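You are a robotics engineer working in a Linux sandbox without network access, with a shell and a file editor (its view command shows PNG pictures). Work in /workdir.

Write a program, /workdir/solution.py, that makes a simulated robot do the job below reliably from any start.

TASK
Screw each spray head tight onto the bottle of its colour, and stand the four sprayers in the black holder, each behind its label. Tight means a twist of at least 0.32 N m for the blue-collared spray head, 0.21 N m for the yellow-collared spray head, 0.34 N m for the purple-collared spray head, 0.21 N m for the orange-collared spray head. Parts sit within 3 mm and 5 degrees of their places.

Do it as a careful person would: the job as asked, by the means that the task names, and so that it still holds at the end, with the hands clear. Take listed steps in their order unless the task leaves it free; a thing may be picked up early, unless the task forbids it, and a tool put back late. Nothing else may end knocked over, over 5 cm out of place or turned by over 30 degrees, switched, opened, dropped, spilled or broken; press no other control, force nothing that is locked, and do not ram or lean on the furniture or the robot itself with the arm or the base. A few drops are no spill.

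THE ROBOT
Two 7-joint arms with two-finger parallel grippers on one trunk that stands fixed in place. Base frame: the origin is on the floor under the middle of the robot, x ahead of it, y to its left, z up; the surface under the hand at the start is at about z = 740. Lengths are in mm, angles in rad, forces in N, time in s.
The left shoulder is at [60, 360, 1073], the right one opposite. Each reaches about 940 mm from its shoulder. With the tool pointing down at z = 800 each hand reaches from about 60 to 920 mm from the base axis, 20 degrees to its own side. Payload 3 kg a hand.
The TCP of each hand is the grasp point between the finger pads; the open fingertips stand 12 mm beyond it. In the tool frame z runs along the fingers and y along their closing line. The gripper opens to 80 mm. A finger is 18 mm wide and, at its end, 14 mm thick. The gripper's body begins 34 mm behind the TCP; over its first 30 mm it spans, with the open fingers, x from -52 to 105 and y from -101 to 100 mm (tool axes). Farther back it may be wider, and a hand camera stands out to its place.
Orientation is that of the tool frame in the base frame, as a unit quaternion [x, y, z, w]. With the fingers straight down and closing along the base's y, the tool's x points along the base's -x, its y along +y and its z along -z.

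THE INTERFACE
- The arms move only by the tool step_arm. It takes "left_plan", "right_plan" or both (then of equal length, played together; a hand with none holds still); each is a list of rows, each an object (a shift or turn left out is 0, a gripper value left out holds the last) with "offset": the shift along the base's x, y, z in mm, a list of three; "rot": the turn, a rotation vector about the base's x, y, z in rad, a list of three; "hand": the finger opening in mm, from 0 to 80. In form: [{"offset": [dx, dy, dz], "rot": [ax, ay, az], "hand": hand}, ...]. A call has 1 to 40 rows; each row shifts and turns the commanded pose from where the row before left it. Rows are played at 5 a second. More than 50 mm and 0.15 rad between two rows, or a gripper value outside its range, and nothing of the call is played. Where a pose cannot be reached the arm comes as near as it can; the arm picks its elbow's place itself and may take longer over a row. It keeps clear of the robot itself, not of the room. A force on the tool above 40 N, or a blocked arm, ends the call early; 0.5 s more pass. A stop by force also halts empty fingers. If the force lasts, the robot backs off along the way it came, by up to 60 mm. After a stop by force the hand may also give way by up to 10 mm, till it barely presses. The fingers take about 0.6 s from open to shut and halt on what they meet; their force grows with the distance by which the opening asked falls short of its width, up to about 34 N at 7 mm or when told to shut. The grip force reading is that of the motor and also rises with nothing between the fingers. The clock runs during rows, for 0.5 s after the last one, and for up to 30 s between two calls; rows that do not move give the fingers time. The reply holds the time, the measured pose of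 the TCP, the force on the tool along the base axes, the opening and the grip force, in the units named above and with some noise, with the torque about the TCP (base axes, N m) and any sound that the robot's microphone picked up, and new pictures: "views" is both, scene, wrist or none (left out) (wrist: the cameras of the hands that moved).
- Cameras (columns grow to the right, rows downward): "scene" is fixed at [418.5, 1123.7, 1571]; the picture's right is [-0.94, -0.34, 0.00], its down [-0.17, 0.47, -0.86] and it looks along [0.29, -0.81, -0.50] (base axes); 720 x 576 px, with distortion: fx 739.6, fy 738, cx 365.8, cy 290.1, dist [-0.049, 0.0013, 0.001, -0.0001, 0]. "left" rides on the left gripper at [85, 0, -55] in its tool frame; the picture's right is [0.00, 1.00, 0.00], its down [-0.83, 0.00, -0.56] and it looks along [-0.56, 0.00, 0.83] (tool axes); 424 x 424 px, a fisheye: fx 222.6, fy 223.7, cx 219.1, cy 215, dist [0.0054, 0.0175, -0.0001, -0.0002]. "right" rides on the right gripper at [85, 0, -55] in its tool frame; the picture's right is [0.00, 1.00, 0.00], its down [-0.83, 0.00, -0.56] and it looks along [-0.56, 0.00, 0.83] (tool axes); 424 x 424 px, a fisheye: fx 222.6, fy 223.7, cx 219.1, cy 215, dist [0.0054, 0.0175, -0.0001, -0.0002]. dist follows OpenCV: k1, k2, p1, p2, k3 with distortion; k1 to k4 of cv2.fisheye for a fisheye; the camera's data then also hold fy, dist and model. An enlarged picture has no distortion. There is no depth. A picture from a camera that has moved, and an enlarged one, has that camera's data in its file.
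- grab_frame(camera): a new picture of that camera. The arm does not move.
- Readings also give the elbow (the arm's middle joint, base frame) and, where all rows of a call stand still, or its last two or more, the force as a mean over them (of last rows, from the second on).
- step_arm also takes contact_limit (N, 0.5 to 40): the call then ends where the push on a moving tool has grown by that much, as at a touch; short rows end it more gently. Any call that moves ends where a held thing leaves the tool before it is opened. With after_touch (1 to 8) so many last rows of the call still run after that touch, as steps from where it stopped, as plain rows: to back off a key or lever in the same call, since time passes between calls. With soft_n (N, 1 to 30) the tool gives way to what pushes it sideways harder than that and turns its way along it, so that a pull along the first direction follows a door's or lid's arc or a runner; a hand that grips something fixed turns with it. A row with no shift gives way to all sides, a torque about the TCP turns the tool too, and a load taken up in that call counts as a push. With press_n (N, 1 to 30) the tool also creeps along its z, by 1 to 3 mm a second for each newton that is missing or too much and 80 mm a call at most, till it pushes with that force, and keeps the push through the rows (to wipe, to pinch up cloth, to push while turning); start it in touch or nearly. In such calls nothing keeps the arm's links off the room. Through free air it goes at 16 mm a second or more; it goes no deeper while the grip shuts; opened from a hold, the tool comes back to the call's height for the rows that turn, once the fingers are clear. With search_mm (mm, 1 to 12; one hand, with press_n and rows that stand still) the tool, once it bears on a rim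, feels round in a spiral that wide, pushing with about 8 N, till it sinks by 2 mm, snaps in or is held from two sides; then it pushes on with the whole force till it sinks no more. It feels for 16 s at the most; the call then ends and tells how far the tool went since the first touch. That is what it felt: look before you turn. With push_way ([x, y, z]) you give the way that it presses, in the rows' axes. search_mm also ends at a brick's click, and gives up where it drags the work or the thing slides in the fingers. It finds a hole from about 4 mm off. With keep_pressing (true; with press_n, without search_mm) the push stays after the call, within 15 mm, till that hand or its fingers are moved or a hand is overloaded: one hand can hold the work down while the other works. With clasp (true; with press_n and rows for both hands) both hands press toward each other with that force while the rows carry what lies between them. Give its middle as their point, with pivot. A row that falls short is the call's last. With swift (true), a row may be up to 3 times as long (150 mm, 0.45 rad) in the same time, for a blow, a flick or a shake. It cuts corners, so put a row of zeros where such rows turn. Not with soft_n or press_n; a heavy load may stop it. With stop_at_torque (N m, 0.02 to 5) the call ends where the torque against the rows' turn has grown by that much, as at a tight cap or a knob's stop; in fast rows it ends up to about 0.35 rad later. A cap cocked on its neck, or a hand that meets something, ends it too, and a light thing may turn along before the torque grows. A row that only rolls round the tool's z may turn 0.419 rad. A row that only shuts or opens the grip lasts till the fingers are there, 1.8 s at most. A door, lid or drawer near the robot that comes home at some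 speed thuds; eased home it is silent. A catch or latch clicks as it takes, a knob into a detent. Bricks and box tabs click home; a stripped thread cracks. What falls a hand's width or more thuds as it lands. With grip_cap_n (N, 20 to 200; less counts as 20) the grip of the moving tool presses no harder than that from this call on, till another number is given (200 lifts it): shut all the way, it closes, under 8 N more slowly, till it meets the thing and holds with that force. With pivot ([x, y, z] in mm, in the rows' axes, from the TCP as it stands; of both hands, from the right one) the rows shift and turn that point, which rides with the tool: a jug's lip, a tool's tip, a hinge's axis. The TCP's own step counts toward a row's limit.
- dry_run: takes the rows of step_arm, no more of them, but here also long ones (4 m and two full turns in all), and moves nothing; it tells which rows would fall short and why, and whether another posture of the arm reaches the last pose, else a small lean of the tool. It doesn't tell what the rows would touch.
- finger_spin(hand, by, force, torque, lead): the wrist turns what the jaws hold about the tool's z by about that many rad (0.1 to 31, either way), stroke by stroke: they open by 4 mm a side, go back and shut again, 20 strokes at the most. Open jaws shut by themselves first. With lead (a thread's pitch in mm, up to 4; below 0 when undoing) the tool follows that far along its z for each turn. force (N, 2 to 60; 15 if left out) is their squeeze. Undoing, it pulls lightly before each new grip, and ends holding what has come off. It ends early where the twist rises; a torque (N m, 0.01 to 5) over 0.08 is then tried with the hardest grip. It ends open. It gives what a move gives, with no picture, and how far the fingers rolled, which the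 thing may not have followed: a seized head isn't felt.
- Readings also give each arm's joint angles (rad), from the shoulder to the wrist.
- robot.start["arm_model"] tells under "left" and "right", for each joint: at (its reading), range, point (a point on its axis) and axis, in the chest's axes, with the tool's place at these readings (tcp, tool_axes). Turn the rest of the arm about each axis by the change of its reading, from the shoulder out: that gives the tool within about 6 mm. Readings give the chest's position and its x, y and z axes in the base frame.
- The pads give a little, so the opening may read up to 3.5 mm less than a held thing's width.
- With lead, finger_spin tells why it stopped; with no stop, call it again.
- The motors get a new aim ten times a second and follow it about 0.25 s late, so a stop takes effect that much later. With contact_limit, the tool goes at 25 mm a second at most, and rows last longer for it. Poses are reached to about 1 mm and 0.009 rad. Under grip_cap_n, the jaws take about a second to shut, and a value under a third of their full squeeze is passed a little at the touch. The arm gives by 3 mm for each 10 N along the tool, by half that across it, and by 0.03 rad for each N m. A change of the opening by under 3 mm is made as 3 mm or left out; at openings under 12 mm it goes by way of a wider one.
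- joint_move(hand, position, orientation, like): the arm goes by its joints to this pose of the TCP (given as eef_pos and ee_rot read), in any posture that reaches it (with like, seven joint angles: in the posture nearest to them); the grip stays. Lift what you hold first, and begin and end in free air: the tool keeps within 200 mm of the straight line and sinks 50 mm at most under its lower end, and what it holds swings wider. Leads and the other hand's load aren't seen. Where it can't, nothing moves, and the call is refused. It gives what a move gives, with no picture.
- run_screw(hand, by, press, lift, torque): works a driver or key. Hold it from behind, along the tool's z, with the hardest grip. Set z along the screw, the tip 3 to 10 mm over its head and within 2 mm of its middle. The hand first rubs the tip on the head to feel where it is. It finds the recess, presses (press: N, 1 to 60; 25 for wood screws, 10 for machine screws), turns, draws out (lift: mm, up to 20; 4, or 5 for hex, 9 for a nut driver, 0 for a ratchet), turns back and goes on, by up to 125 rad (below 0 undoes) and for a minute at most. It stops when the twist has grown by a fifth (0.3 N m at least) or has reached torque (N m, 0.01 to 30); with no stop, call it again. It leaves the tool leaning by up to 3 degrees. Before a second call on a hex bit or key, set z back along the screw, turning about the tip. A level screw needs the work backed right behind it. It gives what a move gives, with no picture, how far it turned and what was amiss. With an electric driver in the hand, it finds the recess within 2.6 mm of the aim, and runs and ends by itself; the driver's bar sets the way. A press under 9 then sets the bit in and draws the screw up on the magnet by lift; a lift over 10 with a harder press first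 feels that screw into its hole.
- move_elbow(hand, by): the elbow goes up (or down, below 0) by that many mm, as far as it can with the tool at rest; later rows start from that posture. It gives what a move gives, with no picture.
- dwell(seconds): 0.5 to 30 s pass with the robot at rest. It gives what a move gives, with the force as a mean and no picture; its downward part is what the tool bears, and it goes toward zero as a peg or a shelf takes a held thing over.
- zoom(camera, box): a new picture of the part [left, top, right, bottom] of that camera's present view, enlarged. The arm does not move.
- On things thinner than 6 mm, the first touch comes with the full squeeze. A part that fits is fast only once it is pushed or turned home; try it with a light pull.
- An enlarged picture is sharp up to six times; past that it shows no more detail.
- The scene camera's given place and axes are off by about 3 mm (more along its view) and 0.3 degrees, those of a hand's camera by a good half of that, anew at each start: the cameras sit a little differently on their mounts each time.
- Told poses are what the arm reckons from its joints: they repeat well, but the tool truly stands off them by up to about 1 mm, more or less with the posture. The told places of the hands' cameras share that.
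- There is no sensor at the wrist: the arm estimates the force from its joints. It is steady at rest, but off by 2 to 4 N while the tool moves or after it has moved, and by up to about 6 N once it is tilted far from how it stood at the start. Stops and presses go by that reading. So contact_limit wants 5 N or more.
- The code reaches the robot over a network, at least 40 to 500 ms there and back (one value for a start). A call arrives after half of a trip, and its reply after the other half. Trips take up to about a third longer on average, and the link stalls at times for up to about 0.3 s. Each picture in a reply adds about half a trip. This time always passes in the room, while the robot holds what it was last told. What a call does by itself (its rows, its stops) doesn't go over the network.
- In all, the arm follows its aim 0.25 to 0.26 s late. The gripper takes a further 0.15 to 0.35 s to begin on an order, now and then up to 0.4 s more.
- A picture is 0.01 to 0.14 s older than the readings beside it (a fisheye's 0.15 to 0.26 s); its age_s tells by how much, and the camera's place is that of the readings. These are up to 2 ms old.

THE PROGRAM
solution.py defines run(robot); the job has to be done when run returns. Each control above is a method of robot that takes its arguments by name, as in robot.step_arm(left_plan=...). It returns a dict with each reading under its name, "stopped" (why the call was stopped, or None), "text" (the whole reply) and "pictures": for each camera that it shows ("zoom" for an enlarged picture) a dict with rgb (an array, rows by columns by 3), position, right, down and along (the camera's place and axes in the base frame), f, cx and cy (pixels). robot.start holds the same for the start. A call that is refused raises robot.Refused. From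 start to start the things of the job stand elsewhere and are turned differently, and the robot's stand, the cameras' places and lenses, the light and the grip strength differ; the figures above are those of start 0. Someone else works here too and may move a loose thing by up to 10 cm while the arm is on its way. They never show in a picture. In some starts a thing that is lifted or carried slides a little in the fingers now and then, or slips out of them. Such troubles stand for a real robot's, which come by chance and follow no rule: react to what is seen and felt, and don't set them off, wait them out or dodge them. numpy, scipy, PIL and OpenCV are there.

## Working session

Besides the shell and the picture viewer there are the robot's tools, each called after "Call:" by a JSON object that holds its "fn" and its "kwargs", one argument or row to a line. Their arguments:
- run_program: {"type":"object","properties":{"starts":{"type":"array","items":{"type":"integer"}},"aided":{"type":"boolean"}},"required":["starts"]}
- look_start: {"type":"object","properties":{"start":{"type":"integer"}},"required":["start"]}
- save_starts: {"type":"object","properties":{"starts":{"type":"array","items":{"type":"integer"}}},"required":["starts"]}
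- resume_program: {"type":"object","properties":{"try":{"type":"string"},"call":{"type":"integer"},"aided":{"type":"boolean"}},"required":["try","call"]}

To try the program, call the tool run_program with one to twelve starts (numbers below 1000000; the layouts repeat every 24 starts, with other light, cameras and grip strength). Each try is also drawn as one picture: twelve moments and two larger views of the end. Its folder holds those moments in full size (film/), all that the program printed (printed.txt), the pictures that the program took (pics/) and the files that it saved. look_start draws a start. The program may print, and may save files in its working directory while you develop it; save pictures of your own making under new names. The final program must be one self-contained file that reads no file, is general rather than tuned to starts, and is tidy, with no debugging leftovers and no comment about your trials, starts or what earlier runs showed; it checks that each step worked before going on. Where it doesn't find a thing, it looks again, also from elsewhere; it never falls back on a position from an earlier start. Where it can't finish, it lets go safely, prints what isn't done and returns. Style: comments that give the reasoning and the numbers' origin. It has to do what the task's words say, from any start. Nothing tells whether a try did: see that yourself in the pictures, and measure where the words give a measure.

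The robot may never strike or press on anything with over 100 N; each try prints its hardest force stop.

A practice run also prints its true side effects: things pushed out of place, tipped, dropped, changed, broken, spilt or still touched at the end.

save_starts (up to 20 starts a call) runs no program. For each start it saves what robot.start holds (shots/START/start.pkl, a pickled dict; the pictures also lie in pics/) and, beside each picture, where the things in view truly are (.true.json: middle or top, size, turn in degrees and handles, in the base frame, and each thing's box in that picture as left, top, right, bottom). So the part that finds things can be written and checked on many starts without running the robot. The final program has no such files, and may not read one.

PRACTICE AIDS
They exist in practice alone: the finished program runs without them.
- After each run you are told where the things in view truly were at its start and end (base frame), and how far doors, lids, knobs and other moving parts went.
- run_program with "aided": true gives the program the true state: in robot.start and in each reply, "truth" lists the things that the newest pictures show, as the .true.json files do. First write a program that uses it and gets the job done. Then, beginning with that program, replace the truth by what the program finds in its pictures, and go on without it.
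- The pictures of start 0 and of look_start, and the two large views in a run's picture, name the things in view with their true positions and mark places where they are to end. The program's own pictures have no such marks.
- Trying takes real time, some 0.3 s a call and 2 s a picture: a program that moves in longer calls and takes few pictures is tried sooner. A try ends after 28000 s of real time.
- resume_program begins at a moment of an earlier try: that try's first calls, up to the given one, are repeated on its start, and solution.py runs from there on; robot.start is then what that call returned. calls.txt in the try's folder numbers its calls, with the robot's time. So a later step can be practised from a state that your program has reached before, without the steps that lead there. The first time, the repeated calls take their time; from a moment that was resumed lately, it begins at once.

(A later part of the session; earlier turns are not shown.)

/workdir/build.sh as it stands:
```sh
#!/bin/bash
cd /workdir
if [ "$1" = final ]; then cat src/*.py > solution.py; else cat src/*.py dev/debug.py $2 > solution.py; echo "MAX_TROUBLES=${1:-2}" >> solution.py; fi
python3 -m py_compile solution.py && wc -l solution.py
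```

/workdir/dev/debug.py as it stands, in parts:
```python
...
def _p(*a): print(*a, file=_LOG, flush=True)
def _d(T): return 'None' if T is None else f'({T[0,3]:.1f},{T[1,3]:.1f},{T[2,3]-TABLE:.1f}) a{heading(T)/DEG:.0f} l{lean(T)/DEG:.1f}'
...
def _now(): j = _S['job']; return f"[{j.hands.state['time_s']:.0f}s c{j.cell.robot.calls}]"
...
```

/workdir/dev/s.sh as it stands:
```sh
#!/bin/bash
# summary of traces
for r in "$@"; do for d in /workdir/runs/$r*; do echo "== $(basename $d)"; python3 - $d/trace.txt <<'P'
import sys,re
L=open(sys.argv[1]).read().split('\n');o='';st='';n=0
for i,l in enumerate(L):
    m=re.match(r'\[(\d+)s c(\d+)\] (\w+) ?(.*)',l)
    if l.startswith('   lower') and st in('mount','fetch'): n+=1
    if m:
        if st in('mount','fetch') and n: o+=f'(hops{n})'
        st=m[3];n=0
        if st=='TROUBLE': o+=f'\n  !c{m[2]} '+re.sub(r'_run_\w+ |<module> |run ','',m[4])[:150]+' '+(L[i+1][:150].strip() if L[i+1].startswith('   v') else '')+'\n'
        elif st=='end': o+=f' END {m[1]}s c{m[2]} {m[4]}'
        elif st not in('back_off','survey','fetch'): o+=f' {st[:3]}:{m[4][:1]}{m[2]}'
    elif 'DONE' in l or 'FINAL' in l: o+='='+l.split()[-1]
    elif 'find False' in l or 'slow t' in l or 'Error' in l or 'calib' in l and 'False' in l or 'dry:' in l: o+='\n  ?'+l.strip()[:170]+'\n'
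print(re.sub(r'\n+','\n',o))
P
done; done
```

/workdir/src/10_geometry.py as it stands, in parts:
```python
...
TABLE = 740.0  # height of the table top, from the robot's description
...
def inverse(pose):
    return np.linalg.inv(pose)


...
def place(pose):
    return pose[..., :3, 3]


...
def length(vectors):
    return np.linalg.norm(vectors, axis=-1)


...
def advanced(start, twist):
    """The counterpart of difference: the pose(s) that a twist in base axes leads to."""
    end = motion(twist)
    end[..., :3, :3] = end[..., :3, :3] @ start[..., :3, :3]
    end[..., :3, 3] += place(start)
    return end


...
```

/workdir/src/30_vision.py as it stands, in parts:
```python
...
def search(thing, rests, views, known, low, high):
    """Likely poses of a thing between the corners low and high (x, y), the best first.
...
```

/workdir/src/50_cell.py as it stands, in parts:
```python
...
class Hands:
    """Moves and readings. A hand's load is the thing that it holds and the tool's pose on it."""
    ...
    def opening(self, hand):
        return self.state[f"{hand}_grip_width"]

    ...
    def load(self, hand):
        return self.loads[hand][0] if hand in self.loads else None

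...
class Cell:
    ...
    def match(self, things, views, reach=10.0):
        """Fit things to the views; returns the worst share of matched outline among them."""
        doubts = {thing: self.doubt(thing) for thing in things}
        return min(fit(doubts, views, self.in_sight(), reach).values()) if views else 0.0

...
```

View /workdir/runs/029_start57/film.png

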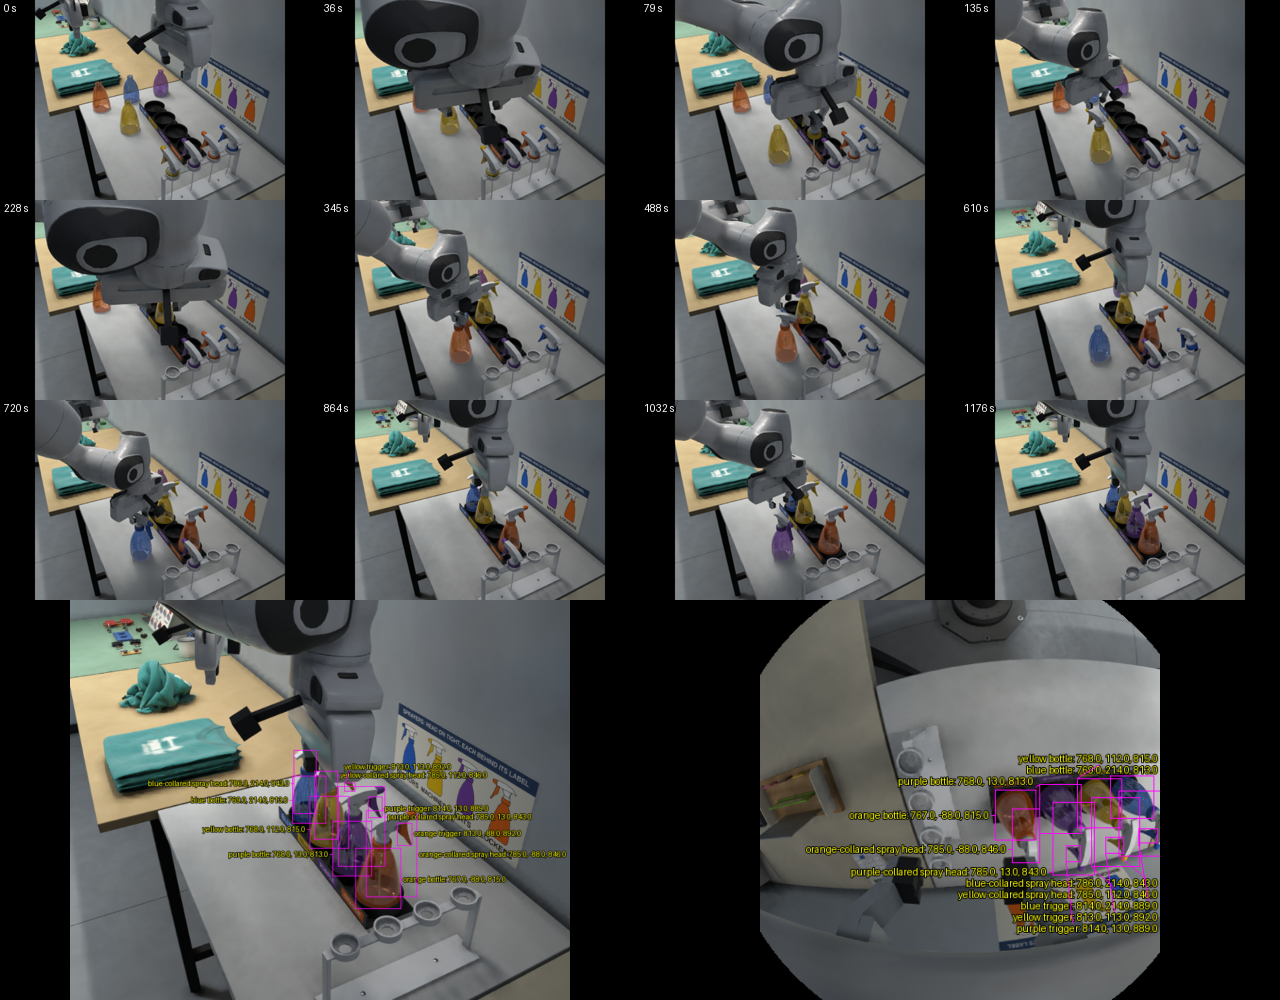

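View /workdir/start0/pics/000_scene.png

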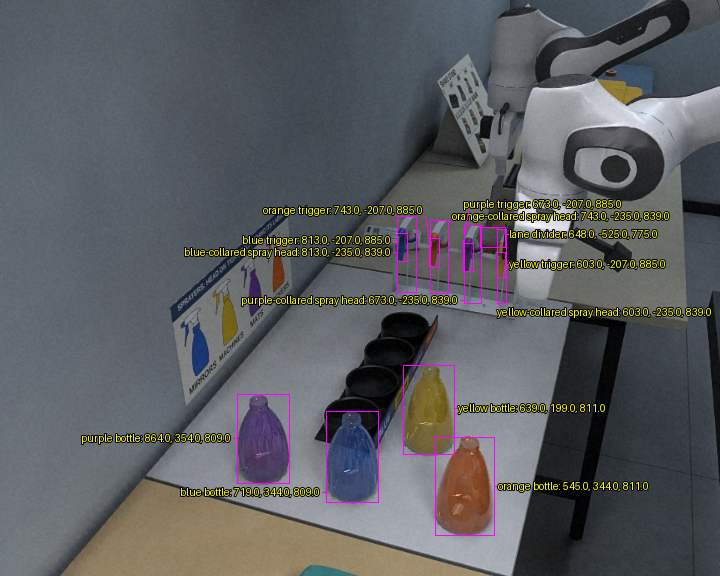

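```bash
cd /workdir && ls shots/0 shots/0/pics && cat shots/0/pics/*scene.true.json | head -c 2500; echo; cat dev/tw.py; cat dev/sh.py
```

```text
shots/0:
pics
start.pkl

shots/0/pics:
000_left.json
000_left.png
000_left.true.json
000_right.json
000_right.png
000_right.true.json
000_scene.json
000_scene.png
000_scene.true.json
{"time_s": 0.0, "things": [{"name": "blue bottle", "centre": [719.0, 344.0, 809.0], "size": [79.0, 79.0, 139.0], "yaw": -91.0, "tilt": 0, "foot_top_z": [740.0, 879.0], "box": [326, 411, 378, 502]}, {"name": "yellow bottle", "centre": [639.0, 199.0, 811.0], "size": [83.0, 83.0, 142.0], "yaw": -109.0, "tilt": 0, "foot_top_z": [740.0, 882.0], "box": [403, 365, 454, 454]}, {"name": "purple bottle", "centre": [864.0, 354.0, 809.0], "size": [79.0, 79.0, 139.0], "yaw": -83.0, "tilt": 0, "foot_top_z": [740.0, 879.0], "box": [237, 394, 289, 483]}, {"name": "orange bottle", "centre": [545.0, 344.0, 811.0], "size": [83.0, 83.0, 142.0], "yaw": -61.0, "tilt": 0, "foot_top_z": [740.0, 882.0], "box": [435, 437, 494, 535]}, {"name": "blue-collared spray head", "centre": [813.0, -235.0, 839.0], "size": [95.0, 34.0, 178.0], "yaw": -90.0, "tilt": 0, "foot_top_z": [750.0, 928.0], "box": [397, 216, 416, 292]}, {"name": "yellow-collared spray head", "centre": [603.0, -235.0, 839.0], "size": [95.0, 34.0, 178.0], "yaw": -90.0, "tilt": 0, "foot_top_z": [750.0, 928.0], "box": [497, 229, 506, 303]}, {"name": "purple-collared spray head", "centre": [673.0, -235.0, 839.0], "size": [95.0, 34.0, 178.0], "yaw": -90.0, "tilt": 0, "foot_top_z": [750.0, 928.0], "box": [464, 225, 481, 303]}, {"name": "orange-collared spray head", "centre": [743.0, -235.0, 839.0], "size": [95.0, 34.0, 178.0], "yaw": -90.0, "tilt": 0, "foot_top_z": [750.0, 928.0], "box": [430, 220, 448, 293]}, {"name":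 "yellow trigger", "centre": [603.0, -207.0, 885.0], "moves": "turns", "axis": [-1.0, 0.0, 0.0], "pivot": [603.0, -212.0, 911.0], "now": -0.0, "shut_open": [0.0, 20.0], "box": [497, 252, 505, 277]}, {"name": "purple trigger", "centre": [673.0, -207.0, 885.0], "moves": "turns", "axis": [-1.0, 0.0, 0.0], "pivot": [673.0, -212.0, 911.0], "now": -0.0, "shut_open": [0.0, 20.0], "box": [463, 243, 473, 271]}, {"name": "orange trigger", "centre": [743.0, -207.0, 885.0], "moves": "turns", "axis": [-1.0, 0.0, 0.0], "pivot": [743.0, -212.0, 911.0], "now": -0.0, "shut_open": [0.0, 20.0], "box": [429, 238, 439, 266]}, {"name": "blue trigger", "centre": [813.0, -207.0, 885.0], "moves": "turns", "axis": [-1.0, 0.0, 0.0], "pivot": [813.0, -212.0, 911.0], "now": -0.0, "shut_open": [0.0, 20.0], "box": [397, 233, 407, 261]}, {"name": "lane divider", "centre": [648.0, -525.0, 775.0], "size": [3.0, 120.0, 58.0], "yaw": -90.0, "tilt": 0, "foot_top_z": [746.0, 804.0], "box": [480, 227, 505, 247]}, {"name": "price ticket", "centre": [59
import sys,re
for r in sys.argv[1:]:
    out=[]
    for l in open(f'/workdir/runs/{r}/trace.txt'):
        m=re.match(r' +tw (\S+) r(\S+) l(\S+) w(\S+) (\S+) F.*\] \[(.*)\]',l)
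        if m:
            y=[float(x) for x in m[6].split(',') if x.strip()]
            if not out: t0=float(m[1]);w0=m[5]
            out.append(f"{float(m[1])-t0:.2f}"[1:]+(f"@{(y[1]-y[0]+180)%360-180:.0f}" if len(y)==2 else ''));last=m
        elif out: print(r,name,' '.join(out[-16:]),f'n{len(out)} w{last[4]} {w0}>{last[5]}');out=[]
        if '] screw' in l: name=l.split()[3]
import re,glob,sys,numpy as np
np.set_printoptions(precision=1,suppress=True)
CY=dict(orange=-150,purple=-50,yellow=50,blue=150);R=[]
N=r'\((-?[\d.]+),(-?[\d.]+),(-?[\d.]+)\)'
import pickle
for r in sys.argv[1:]:
  for f in sorted(glob.glob(f'/workdir/runs/{r}*/trace.txt')):
    L=open(f).read().split('\n')
    for i,l in enumerate(L):
      if 'DONE' in l:
        col=l.split()[1];k=i-2
        while not L[k].startswith('   v'): k-=1
        def rel(line,p=None):
            d=pickle.load(open(f.replace('trace.txt','v%03d.pkl'%int(line.split()[0][1:])),'rb'));H=d['poses']['holder'];cup=(H@[0,CY[col],0,1])[:2]
            tr=d['truth'].get(col+' bottle');t=np.array(tr['centre'][:2]) if tr else np.zeros(2)
            return (d['poses'][col+' sprayer'][:2,3] if p is None else p)-cup,(t-[18,13]+25)%50-25
        p=np.array(re.findall(N,L[i-2])[0],float)[:2]
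        a,_=rel(L[k],p);b,t=rel(L[i-1]);R.append([a,b,t])
        if np.hypot(*b)>1.8: print(f[14:25],col,'pred',a,'seen',b,'true',t)
R=np.array(R);print(len(R));np.set_printoptions(precision=2)
for n,x in (('pred',R[:,0]),('seen',R[:,1]),('true',R[:,2]),('seen-pred',R[:,1]-R[:,0]),('true-pred',R[:,2]-R[:,0]),('true-seen',R[:,2]-R[:,1])): print(n,x.mean(0),x.std(0),np.hypot(*x.T).max().round(1))
```

```bash
cd /workdir && python3 dev/sh.py 029; python3 - <<'P'
import re,glob,numpy as np
rows=[]
for f in sorted(glob.glob('/workdir/runs/029*/trace.txt')):
    out=[]
    for l in open(f):
        m=re.match(r' +tw (\S+) r(\S+) l(\S+) w(\S+) (\S+) F.*\] \[(.*)\]',l)
        if m:
            y=[float(x) for x in m[6].split(',') if x.strip()]
            out.append((float(m[1]),float(m[2]),float(m[3]),float(m[4]),(y[1]-y[0]+180)%360-180 if len(y)==2 else np.nan))
        elif out:
            o=np.array(out);print(f[18:25],name[:2],'n',len(o),'tw %.2f r %.2f l %.2f'%tuple(o[-1,:3]-o[0,:3]),'dw %.1f'%(o[-1,3]-o[0,3]),'rel',o[-8:,4].astype(int).tolist());out=[]
        if '] screw' in l: name=l.split()[3]
P
```

```text
48
pred [0.1  0.01] [0.34 0.33] 0.8
seen [ 0.05 -0.04] [0.51 0.56] 1.4
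true [-0.08 -0.27] [0.57 0.7 ] 2.0
seen-pred [-0.05 -0.05] [0.45 0.5 ] 1.3
true-pred [-0.18 -0.28] [0.55 0.65] 2.3
true-seen [-0.14 -0.23] [0.38 0.6 ] 1.5
start50 ye n 11 tw 1.09 r 1.06 l -1.13 dw 1.0 rel [90, 87, 85, 82, 82, 82, 82, 81]
start50 bl n 14 tw 1.00 r 0.87 l -1.14 dw 1.4 rel [-36, -39, -41, -44, -46, -45, -45, -46]
start50 or n 11 tw 1.09 r 1.05 l -1.13 dw 1.0 rel [-59, -62, -65, -68, -68, -68, -68, -68]
start50 pu n 14 tw 1.12 r 1.19 l -1.05 dw 1.7 rel [-64, -66, -69, -72, -72, -72, -73, -72]
start51 ye n 10 tw 1.06 r 1.05 l -1.07 dw 1.0 rel [-18, -21, -23, -26, -29, -31, -31, -30]
start51 or n 11 tw 0.52 r 0.67 l -0.38 dw 1.0 rel [53, 50, 47, 44, 45, 44, 44, 44]
start51 bl n 11 tw 1.03 r 1.00 l -1.05 dw 0.6 rel [-17, -20, -23, -25, -29, -31, -32, -33]
start51 pu n 14 tw 0.90 r 0.96 l -0.85 dw 1.1 rel [-101, -104, -107, -109, -109, -110, -110, -109]
start53 ye n 10 tw 0.52 r 0.50 l -0.54 dw 1.3 rel [138, 135, 132, 129, 126, 126, 126, 125]
start53 or n 10 tw 0.68 r 0.65 l -0.71 dw 1.3 rel [-80, -83, -86, -89, -92, -93, -93, -93]
start53 pu n 9 tw 0.54 r 0.67 l -0.41 dw 0.9 rel [90, 88, 85, 83, 81, 79, 77, 77]
start53 bl n 10 tw 0.55 r 0.48 l -0.61 dw 1.1 rel [-30, -33, -35, -37, -39, -40, -42, -44]
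start54 ye n 10 tw 0.45 r 0.40 l -0.51 dw 1.0 rel [120, 117, 114, 111, 108, 109, 108, 109]
start54 bl n 12 tw 0.93 r 1.09 l -0.77 dw 1.3 rel [-48, -50, -53, -56, -59, -60, -60, -60]
start54 or n 11 tw 0.91 r 0.99 l -0.83 dw 1.3 rel [59, 56, 53, 51, 52, 51, 51, 51]
start54 pu n 12 tw 0.95 r 0.95 l -0.97 dw 1.5 rel [127, 125, 122, 119, 116, 114, 114, 115]
start57 ye n 10 tw 0.74 r 0.62 l -0.86 dw 1.0 rel [-47, -50, -53, -56, -59, -60, -60, -60]
start57 or n 10 tw 0.73 r 0.74 l -0.71 dw 1.0 rel [-87, -90, -92, -95, -98, -98, -98, -99]
start57 bl n 12 tw 0.66 r 0.60 l -0.73 dw 1.3 rel [-50, -52, -54, -57, -60, -62, -62, -62]
start57 pu n 12 tw 0.90 r 1.00 l -0.81 dw 1.3 rel [-55, -57, -60, -63, -66, -68, -69, -68]
start60 ye n 10 tw 0.84 r 0.93 l -0.75 dw 1.3 rel [117, 115, 112, 109, 106, 107, 107, 107]
start60 bl n 12 tw 0.94 r 0.91 l -0.95 dw 1.6 rel [109, 106, 103, 100, 98, 96, 96, 96]
start60 or n 11 tw 0.73 r 0.78 l -0.68 dw 1.3 rel [139, 136, 133, 130, 130, 130, 131, 130]
start60 pu n 12 tw 0.87 r 0.92 l -0.81 dw 1.3 rel [147, 144, 141, 138, 135, 134, 134, 134]
start61 ye n 13 tw 0.95 r 0.83 l -1.07 dw 1.4 rel [-36, -39, -42, -43, -42, -42, -42, -43]
start61 or n 12 tw 0.91 r 1.07 l -0.74 dw 0.7 rel [-40, -43, -45, -46, -45, -45, -45, -45]
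start61 bl n 13 tw 0.98 r 1.01 l -0.95 dw 1.7 rel [-59, -62, -65, -68, -69, -70, -69, -70]
start61 pu n 12 tw 0.93 r 0.95 l -0.90 dw 1.2 rel [5, 2, -1, -3, -6, -9, -8, -8]
start63 ye n 11 tw 0.98 r 0.90 l -1.06 dw 1.1 rel [-59, -61, -64, -68, -68, -68, -68, -68]
start63 or n 10 tw 1.10 r 0.99 l -1.19 dw 1.1 rel [-21, -24, -27, -30, -33, -34, -33, -34]
start63 pu n 13 tw 1.04 r 0.91 l -1.17 dw 1.1 rel [-129, -132, -135, -137, -140, -140, -141, -140]
start63 bl n 10 tw 1.01 r 0.90 l -1.13 dw 0.2 rel [-44, -47, -50, -53, -56, -58, -61, -62]
start64 ye n 10 tw 0.76 r 0.85 l -0.66 dw 1.3 rel [-48, -51, -53, -57, -59, -59, -59, -60]
start64 or n 10 tw 0.86 r 0.88 l -0.85 dw 1.6 rel [133, 130, 127, 124, 121, 121, 121, 120]
start64 bl n 13 tw 1.07 r 1.25 l -0.87 dw 1.8 rel [-47, -50, -53, -56, -57, -57, -57, -57]
start64 pu n 12 tw 0.96 r 0.97 l -0.96 dw 1.3 rel [-53, -56, -58, -61, -64, -67, -67, -66]
start65 ye n 11 tw 0.68 r 0.58 l -0.78 dw 0.9 rel [150, 147, 144, 141, 140, 139, 140, 140]
start65 or n 10 tw 0.65 r 0.79 l -0.52 dw 0.9 rel [73, 70, 67, 64, 61, 62, 61, 62]
start65 pu n 13 tw 0.80 r 0.68 l -0.90 dw 1.2 rel [-13, -16, -18, -20, -22, -23, -22, -23]
start65 bl n 13 tw 0.91 r 0.93 l -0.88 dw 1.2 rel [-44, -47, -50, -53, -54, -54, -55, -54]
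start70 ye n 11 tw 0.46 r 0.45 l -0.47 dw 1.5 rel [-42, -45, -48, -51, -53, -53, -53, -54]
start70 or n 11 tw 0.68 r 0.71 l -0.65 dw 1.4 rel [-59, -62, -65, -68, -69, -68, -69, -69]
start70 pu n 14 tw 0.59 r 0.58 l -0.62 dw 1.9 rel [93, 91, 89, 87, 84, 85, 85, 85]
start70 bl n 13 tw 0.61 r 0.66 l -0.57 dw 1.3 rel [-63, -65, -68, -69, -72, -75, -75, -75]
start71 ye n 11 tw 0.76 r 0.74 l -0.77 dw 1.6 rel [-50, -53, -56, -58, -58, -58, -59, -58]
start71 or n 10 tw 0.68 r 0.72 l -0.65 dw 1.2 rel [-44, -47, -50, -53, -55, -55, -55, -54]
start71 bl n 12 tw 0.79 r 0.75 l -0.82 dw 1.6 rel [66, 64, 62, 59, 56, 54, 54, 54]
start71 pu n 14 tw 0.78 r 0.58 l -0.99 dw 1.6 rel [-38, -39, -42, -44, -46, -46, -45, -46]
```

```bash
cd /workdir && grep -H -B3 "TROUBLE.*slipped" runs/*/trace.txt | cut -c1-230 | sed 's/trace.txt//' | head -60; grep -h "^      |" runs/02[79]*/trace.txt | sed 's/[0-9.]\+/N/g' | sort | uniq -c | sort -rn | head -20
```

```text
runs/019_start6/-   v24 c166 l orange bottle (474.2,104.9,-0.1) a121 l0.0 q0.91 eb[-0.8,0.9,0.2] y-23 t0
runs/019_start6/-   grip orange bottle l [474.6,104.9,140.3] w26.2 F[0.0,0.1,0.3] tilt 0 [1.1, 0.2, -0.5, 2.4, 0.2, 0.6, -0.9]
runs/019_start6/-      | stopped in row 12 (left hand): the held thing left the tool; the commanded pose is now the measured one
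runs/019_start6/:[298s c172] TROUBLE the orange bottle slipped out of the left hand < stand_for_work transfer set_down travel follow play
--
runs/019_start6/-   v49 c371 r blue head (713.3,-502.6,127.2) a90 l0.4 q0.89 eh[0.4,-0.7,0.3] y-90 t0
runs/019_start6/-   grip blue head r [712.4,-503.8,178.8] w14.4 F[0.1,-1.7,-0.5] tilt 13 [0.3, 0.7, -0.7, 1.6, 0.7, 1.1, -2.2]
runs/019_start6/-      | stopped in row 5 (right hand): the held thing left the tool; the commanded pose is now the measured one
runs/019_start6/:[677s c377] TROUBLE the blue head slipped out of the right hand < mount fetch lift move follow play
--
runs/023_start6/-   v60 c481 r purple head (573.0,-503.2,127.1) a90 l0.1 q0.83 eh[-0.0,-1.5,0.1] y-90 t0
runs/023_start6/-   grip purple head r [572.6,-503.3,179.2] w14.4 F[-0.1,-0.6,-0.1] tilt 15 [1.7, -0.5, -2.0, 2.2, -0.3, 0.8, -1.7]
runs/023_start6/-      | stopped in row 6 (right hand): the held thing left the tool; the commanded pose is now the measured one
runs/023_start6/:[929s c486] TROUBLE the purple head slipped out of the right hand < mount fetch lift_out move follow play
--
runs/026_start12/-   v12 c58 r yellow head (503.5,-600.3,127.1) a88 l0.1 q0.67 eh[1.1,1.4,0.1] y-90 t0
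runs/026_start12/-   grip yellow head r [503.5,-600.3,179.0] w14.4 F[-0.7,0.5,-0.5] tilt 15 [-0.5, 0.2, -0.1, 2.3, 0.3, 0.9, -2.3]
runs/026_start12/-      | stopped in row 4 (right hand): the held thing left the tool; the commanded pose is now the measured one
runs/026_start12/:[98s c63] TROUBLE the yellow head slipped out of the right hand < mount fetch lift_out move follow play
--
runs/029_start54/-   v30 c215 r blue head (713.1,-501.8,127.1) a90 l0.1 q0.87 eh[0.1,-0.1,0.2] y-90 t0
runs/029_start54/-   grip blue head r [712.8,-501.9,179.0] w14.4 F[-1.6,0.7,0.3] tilt 15 [-0.4, 0.6, 0.1, 1.7, 0.2, 1.0, -2.0]
runs/029_start54/-      | stopped in row 11 (right hand): the held thing left the tool; the commanded pose is now the measured one
runs/029_start54/:[359s c219] TROUBLE the blue head slipped out of the right hand < mount fetch lift_out move follow play
--
runs/029_start57/-   v44 c370 r blue head (813.2,-252.2,127.2) a90 l0.3 q0.95 eh[0.3,-0.6,0.2] y-90 t0
runs/029_start57/-   grip blue head r [812.3,-252.2,179.3] w14.3 F[-0.1,-2.0,-0.8] tilt 0 [0.1, 0.8, 0.1, 1.2, -0.1, 1.1, -1.4]
runs/029_start57/-      | stopped in row 5 (right hand): the held thing left the tool; the commanded pose is now the measured one
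runs/029_start57/:[599s c374] TROUBLE the blue head slipped out of the right hand < mount fetch lift_out move follow play
--
runs/029_start57/-   v63 c556 r purple head (673.3,-252.7,127.2) a90 l0.2 q0.94 eh[0.2,-1.1,0.1] y-90 t0
runs/029_start57/-   grip purple head r [673.4,-252.4,179.2] w14.3 F[-0.9,-1.4,2.7] tilt 0 [0.3, 0.4, -0.1, 1.9, 0.1, 0.8, -1.4]
runs/029_start57/-      | stopped in row 6 (right hand): the held thing left the tool; the commanded pose is now the measured one
runs/029_start57/:[917s c560] TROUBLE the purple head slipped out of the right hand < mount fetch lift_out move follow play
     15       | right hand out of reach, approached as far as the arm can: row N (row N: the arm is stretched; short by N mm and N rad)
      3       | stopped in row N (right hand): the held thing left the tool; the commanded pose is now the measured one
```

```bash
cd /workdir && grep -c "out of reach, approached" runs/02[79]*/trace.txt | grep -v ":0"; ls runs; cat dev/mk.py; cat dev/lib.py | head -60
```

```text
runs/027_start26/trace.txt:12
runs/027_start39/trace.txt:3
002_start1
004_start10
005_start6
006_start6
007_start6
008_start13
009_start6
010_start6
011_start21
012_start1
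012_start12
012_start2
012_start8
013_start6
014_start6
015_start6
016_start6
017_start6
018_start6
019_start3
019_start6
020_start6
021_start6
022_start6
023_start1
023_start10
023_start12
023_start2
023_start3
023_start6
024_start11
024_start21
024_start8
025_start0
026_start1
026_start10
026_start11
026_start12
026_start2
026_start21
026_start8
027_start25
027_start26
027_start31
027_start32
027_start34
027_start35
027_start36
027_start39
027_start41
027_start45
028_start39
029_start50
029_start51
029_start53
029_start54
029_start57
029_start60
029_start61
029_start63
029_start64
029_start65
029_start70
029_start71
# usage: mk.py pkl  -> prints python text restoring job state
import pickle,sys,numpy as np
d=pickle.load(open(sys.argv[1],'rb'))
from scipy.spatial.transform import Rotation
def rpose(st,h):
    T=np.eye(4);T[:3,:3]=Rotation.from_quat(st[h+'_ee_rot']).as_matrix();T[:3,3]=st[h+'_eef_pos'];return T
W={a[2]:np.array(a[1]).tolist() for a in d['views']}
C={a[2]:(rpose(d['state'],a[2])[:3,:3].T@a[5]).tolist() for a in d['views'] if len(a)>5}
W.update(d.get('white',{}));C.update(d.get('corr',{}))
print('_R=',repr(dict(poses={n:p.tolist() for n,p in d['poses'].items()},collars={k:float(v) for k,v in d['collars'].items()},loads=d['loads'],W=W,C=C,tight=d.get('tight',[]))))
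print('''
def _restore(job):
    c = job.cell; P = {n: np.array(p) for n, p in _R['poses'].items()}
    c.labels = ['orange', 'purple', 'yellow', 'blue']; c.holder.parts = holder_parts(c.labels); c.room.pose = c.holder.pose = P['holder']; c.rack.pose = P.get('rack')
    for n, z in _R['collars'].items():
        col = n.split()[0]; s = job.sprayers[col] = Sprayer(col, P.get(n)); s.seat(s.height - z); s.tight = n in _R['tight']
        c.loose = [s] + [t for t in c.loose if not t.name.startswith(col)]
    for t in c.loose: t.pose = P.get(t.name)
    for h, n in _R['loads'].items():
        t = [t for t in c.loose if t.name == n][0]; job.hands.loads[h] = t, inverse(t.pose) @ P[h]; t.pose = job.hands.pose(h) @ inverse(job.hands.loads[h][1])
    c.white.update({k: np.array(v) for k, v in _R['W'].items()}); c.corrections.update({k: np.array(v) for k, v in _R['C'].items()}); job.uncalibrated = set()
''')
import sys,glob,pickle,json,time
sys.path.insert(0,'/workdir');sys.path.insert(0,'/workdir/dev')
for _f in sorted(glob.glob('/workdir/src/*.py')): exec(compile(open(_f).read(),_f,'exec'))
from rect import hs,vs
np.set_printoptions(precision=2,suppress=True,linewidth=160)
def rpose(st,h):
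    T=np.eye(4);T[:3,:3]=Rotation.from_quat(st[h+'_ee_rot']).as_matrix();T[:3,3]=st[h+'_eef_pos'];return T
def draw(view,things,others=(),k=1.5,white=False,edges=False):
    im=np.clip(view.rgb[:,:,::-1]*190,0,255).astype(np.uint8);im=cv2.resize(im,None,fx=k,fy=k,interpolation=cv2.INTER_CUBIC)
    def dots(P,c):
        for u in (view.project(P)+.5)*k-.5:
            if np.isfinite(u).all() and abs(u).max()<5000: cv2.circle(im,tuple(np.round(u*16).astype(int)),12,c,-1,cv2.LINE_AA,4)
    for t in things:
        for tint in {p.tint for p in t.parts}:
            if tint is None and not white: continue
            P,N=outline(t,tint,view,others)
            if len(P):
                dots(P,(0,255,0) if tint else (0,0,255))
                if edges and tint:
                    o,_=find_edges(view,tint,P,N,3);dots(P+N*o[:,None],(255,0,255))
    return im
def desc(T):
    return f'({T[0,3]:.1f},{T[1,3]:.1f},{T[2,3]:.1f}) head {heading(T)/DEG:.1f} lean {lean(T)/DEG:.1f}'
def table_white(pic):
    v=View(pic,np.ones(3),0,0,1)
    g=np.array([(x,y,TABLE) for x in range(480,860,10) for y in range(-260,100,10)]);u=v.project(g);u=u[v.contains(u)]
    c=sample(v.rgb,u[None])[0];m=c.min(1);return np.median(c[m>=np.percentile(m,60)],0)
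def logviews(path):
    L=pickle.load(open(path+'/log.pkl','rb'));W={};C={}
    n=int(path.split('start')[-1]);s=pickle.load(open(f'/workdir/shots/{n}/start.pkl','rb'))
    for c in('left','right','scene'):
        W[c]=table_white(s['pictures'][c])
        if c!='scene':
            T=rpose(s,c);t=Thing('p',PAD_PARTS,T);fit({t:(T,[5,5,5,1e-4,1e-4,1e-4])},[View(s['pictures'][c],W[c],c,0,1e-3)],[],4);C[c]=-place(inverse(T)@t.pose)
    out=[]
    for e in L:
        c=[k for k in W if e['tag'].startswith(k)][0]
        cor=0 if c=='scene' else rpose(e['st'],c)[:3,:3]@C[c]
        v=View(e['pic'],W[c],c,(c,tuple(np.round(np.array(e['pic']['position'])/10))),8 if c=='scene' else .4,cor)
        v.hands=[Thing(h,finger_parts(round(e['st'][h+'_grip_width']))+HAND_PARTS,rpose(e['st'],h)) for h in HANDS];v.e=e
        out.append(v)
    return out
def rectv(v,F,ur,vr,s=8,grid=5):
    us=np.arange(ur[0],ur[1],1/s);ws=np.arange(vr[1],vr[0],-1/s);uu,vv=np.meshgrid(us,ws)
    P=apply(F,np.c_[uu.ravel(),0*uu.ravel(),vv.ravel()])
    im=np.clip(sample(v.rgb,v.project(P).reshape(*uu.shape,2))[:,:,::-1]*200,0,255).astype(np.uint8).copy();o=im.copy()
    U=range(int(np.ceil(ur[0]/grid))*grid,ur[1],grid);Vv=range(int(np.ceil(vr[0]/grid))*grid,vr[1],grid)
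    for u in U: c=int(round((u-ur[0])*s));cv2.line(o,(c,0),(c,9999),(0,160,0),1)
    for w in Vv: c=int(round((vr[1]-w)*s));cv2.line(o,(0,c),(9999,c),(0,160,0),1)
    im=cv2.addWeighted(im,.7,o,.3,0)
    for u in U: cv2.putText(im,str(u),(int((u-ur[0])*s)+1,12),0,.38,(0,0,255),1)
    for w in Vv: cv2.putText(im,str(w),(0,int((vr[1]-w)*s)-1),0,.38,(0,0,255),1)
    return im
def resid(things,views,others,reach=2.0):
    tot=[];w=[]
    for v in views:
        for t in things:
            for tint in {p.tint for p in t.parts if p.tint}:
                P,N=outline(t,tint,v,list(others)+v.hands)
                if len(P): o,px=find_edges(v,tint,P,N,reach);tot+=list(np.minimum(abs(np.nan_to_num(o,nan=1.5)),1.5));w+=list(1/(.3+px))
```

```bash
cd /workdir && cat > dev/fault.py <<'P'

# ---- fault injection (development only): the program itself lets go at awkward moments ----
import os, re
_N = int(re.search(r'start(\d+)', os.getcwd())[1]) if re.search(r'start(\d+)', os.getcwd()) else -1
_p('cwd', os.getcwd())
def _near(j, t, P):
    b = j.bottles[t.name.split()[0]]
    return length((place(P) - place(b.pose))[:2]) < 10
def _hx(j, P): return place(inverse(j.cell.holder.pose) @ P)[0]
def _moved(j, h, P): return length((place(P) - place(j.handler.origins[h]))[:2])
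_PRED = dict(
    A=lambda j, h, t, P: isinstance(t, Head) and P[2, 3] > TABLE + 262,
    B=lambda j, h, t, P: isinstance(t, Head) and _moved(j, h, P) > 120,
    C=lambda j, h, t, P: isinstance(t, Head) and _near(j, t, P) and P[2, 3] < TABLE + 237,
    D=lambda j, h, t, P: isinstance(t, Head) and _near(j, t, P) and P[2, 3] < TABLE + 175,
    E=lambda j, h, t, P: isinstance(t, Sprayer) and P[2, 3] > TABLE + 44,
    F=lambda j, h, t, P: isinstance(t, Sprayer) and _hx(j, P) > -60,
    G=lambda j, h, t, P: isinstance(t, Sprayer) and _hx(j, P) > -25,
    H=lambda j, h, t, P: isinstance(t, Bottle) and P[2, 3] > TABLE + 40 and _moved(j, h, P) > 30,
    K=lambda j, h, t, P: isinstance(t, Bottle) and P[2, 3] > TABLE + 40,
)
_play = Hands.play
def _fplay(self, hand, rows, **k):
    t = self.load(hand); todo = FAULTS.get(_N, [])
    if t and 'press_n' not in k:
        pose = self.pose(hand)
        for i, r in enumerate(rows):
            pose = advanced(pose, np.r_[r.get('offset', [0, 0, 0]), r.get('rot', [0, 0, 0])])
            for f in todo:
                if t.name[0] == f[0] and _PRED[f[1]](_S['job'], hand, t, pose @ inverse(self.loads[hand][1])):
                    todo.remove(f); _play(self, hand, rows[:i + 1], **k)
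                    _p(_now(), 'FAULT', f[::-1], _d(t.pose))
                    return _play(self, hand, [{'hand': self.opening(hand) + 8}, {}, {}, {'hand': 0.0}, {}, {}])
    return _play(self, hand, rows, **k)
Hands.play = _fplay
P
cat > /tmp/f.py <<'P'
FAULTS = {72: ['yA', 'bE'], 76: ['oA', 'pG'], 85: ['bA', 'pF'], 86: ['yB', 'pA'], 88: ['yC', 'oB'], 90: ['yD', 'bB'], 91: ['yE', 'oC'], 92: ['yF', 'bD'], 78: ['yG', 'oF'], 87: ['pH', 'bG'], 94: ['pK', 'oG'], 79: ['pH', 'bF']}
P
sed -i "s/elif st not in('back_off'/elif st=='FAULT': o+=f'\\\\n  FAULT c{m[2]} {m[4]}'\n        elif st not in('back_off'/" dev/s.sh; ./build.sh 7 "dev/fault.py /tmp/f.py"; grep -h cwd runs/*/trace.txt | head -1
```

```text
2182 solution.py
```

```bash
cd /workdir && echo "def _main(job): print(os.getcwd(), _N)" > /tmp/m.py && ./build.sh 7 "dev/fault.py /tmp/f.py /tmp/m.py"
```

```text
2183 solution.py
```

Call:
{"fn": "save_starts", "kwargs": {
  "starts": [72,76,85,86,88,90,91,92,78,87,94,79]
}}

```text
shots/72: start.pkl, pics/000_scene.true.json, pics/000_right.true.json, pics/000_left.true.json
shots/76: start.pkl, pics/000_scene.true.json, pics/000_right.true.json, pics/000_left.true.json
shots/85: start.pkl, pics/000_scene.true.json, pics/000_right.true.json, pics/000_left.true.json
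shots/86: start.pkl, pics/000_scene.true.json, pics/000_right.true.json, pics/000_left.true.json
shots/88: start.pkl, pics/000_scene.true.json, pics/000_right.true.json, pics/000_left.true.json
shots/90: start.pkl, pics/000_scene.true.json, pics/000_right.true.json, pics/000_left.true.json
shots/91: start.pkl, pics/000_scene.true.json, pics/000_right.true.json, pics/000_left.true.json
shots/92: start.pkl, pics/000_scene.true.json, pics/000_right.true.json, pics/000_left.true.json
shots/78: start.pkl, pics/000_scene.true.json, pics/000_right.true.json, pics/000_left.true.json
shots/87: start.pkl, pics/000_scene.true.json, pics/000_right.true.json, pics/000_left.true.json
shots/94: start.pkl, pics/000_scene.true.json, pics/000_right.true.json, pics/000_left.true.json
shots/79: start.pkl, pics/000_scene.true.json, pics/000_right.true.json, pics/000_left.true.json
```

```bash
cd /workdir && cat > dev/mkf.py <<'P'
# usage: mkf.py "{start: [faults]}"  -> python text that identifies the start by its scene camera (needs shots/START)
import sys,pickle,numpy as np
F=eval(sys.argv[1])
K={n:np.round(pickle.load(open(f'/workdir/shots/{n}/start.pkl','rb'))['pictures']['scene']['position'],1).tolist() for n in F}
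print('FAULTS =',F);print('_KEYS =',K)
print('''_run0 = run
def run(robot):
    global _N
    eye = (robot.start['pictures'].get('scene') or robot.grab_frame(camera='scene')['pictures']['scene'])['position']
    _N = min(_KEYS, key=lambda n: length(np.subtract(_KEYS[n], eye))); _p('start', _N); _run0(robot)''')
P
sed -i '/^_N = int/d;/^_p(.cwd/d' dev/fault.py
python3 dev/mkf.py "{72: ['yA', 'bE'], 76: ['oA', 'pG'], 85: ['bA', 'pF'], 86: ['yB', 'pA'], 88: ['yC', 'oB'], 90: ['yD', 'bB'], 91: ['yE', 'oC'], 92: ['yF', 'bD'], 78: ['yG', 'oF'], 87: ['pH', 'bG'], 94: ['pK', 'oG'], 79: ['pH', 'bF']}" > /tmp/f.py; sed -n 2p /tmp/f.py; ./build.sh 7 "dev/fault.py /tmp/f.py"
```

```text
_KEYS = {72: [443.4, 957.2, 1807.9], 76: [392.2, 903.0, 1782.5], 85: [580.6, 685.2, 1551.8], 86: [491.4, 720.2, 1485.0], 88: [584.1, 719.9, 1509.2], 90: [-360.4, 1460.7, 2142.9], 91: [543.4, 600.8, 1623.2], 92: [153.4, 575.7, 1419.7], 78: [74.2, -729.2, 1966.3], 87: [524.4, 717.7, 1510.9], 94: [-32.5, 855.2, 2228.1], 79: [221.7, -954.6, 1675.1]}
2186 solution.py
```

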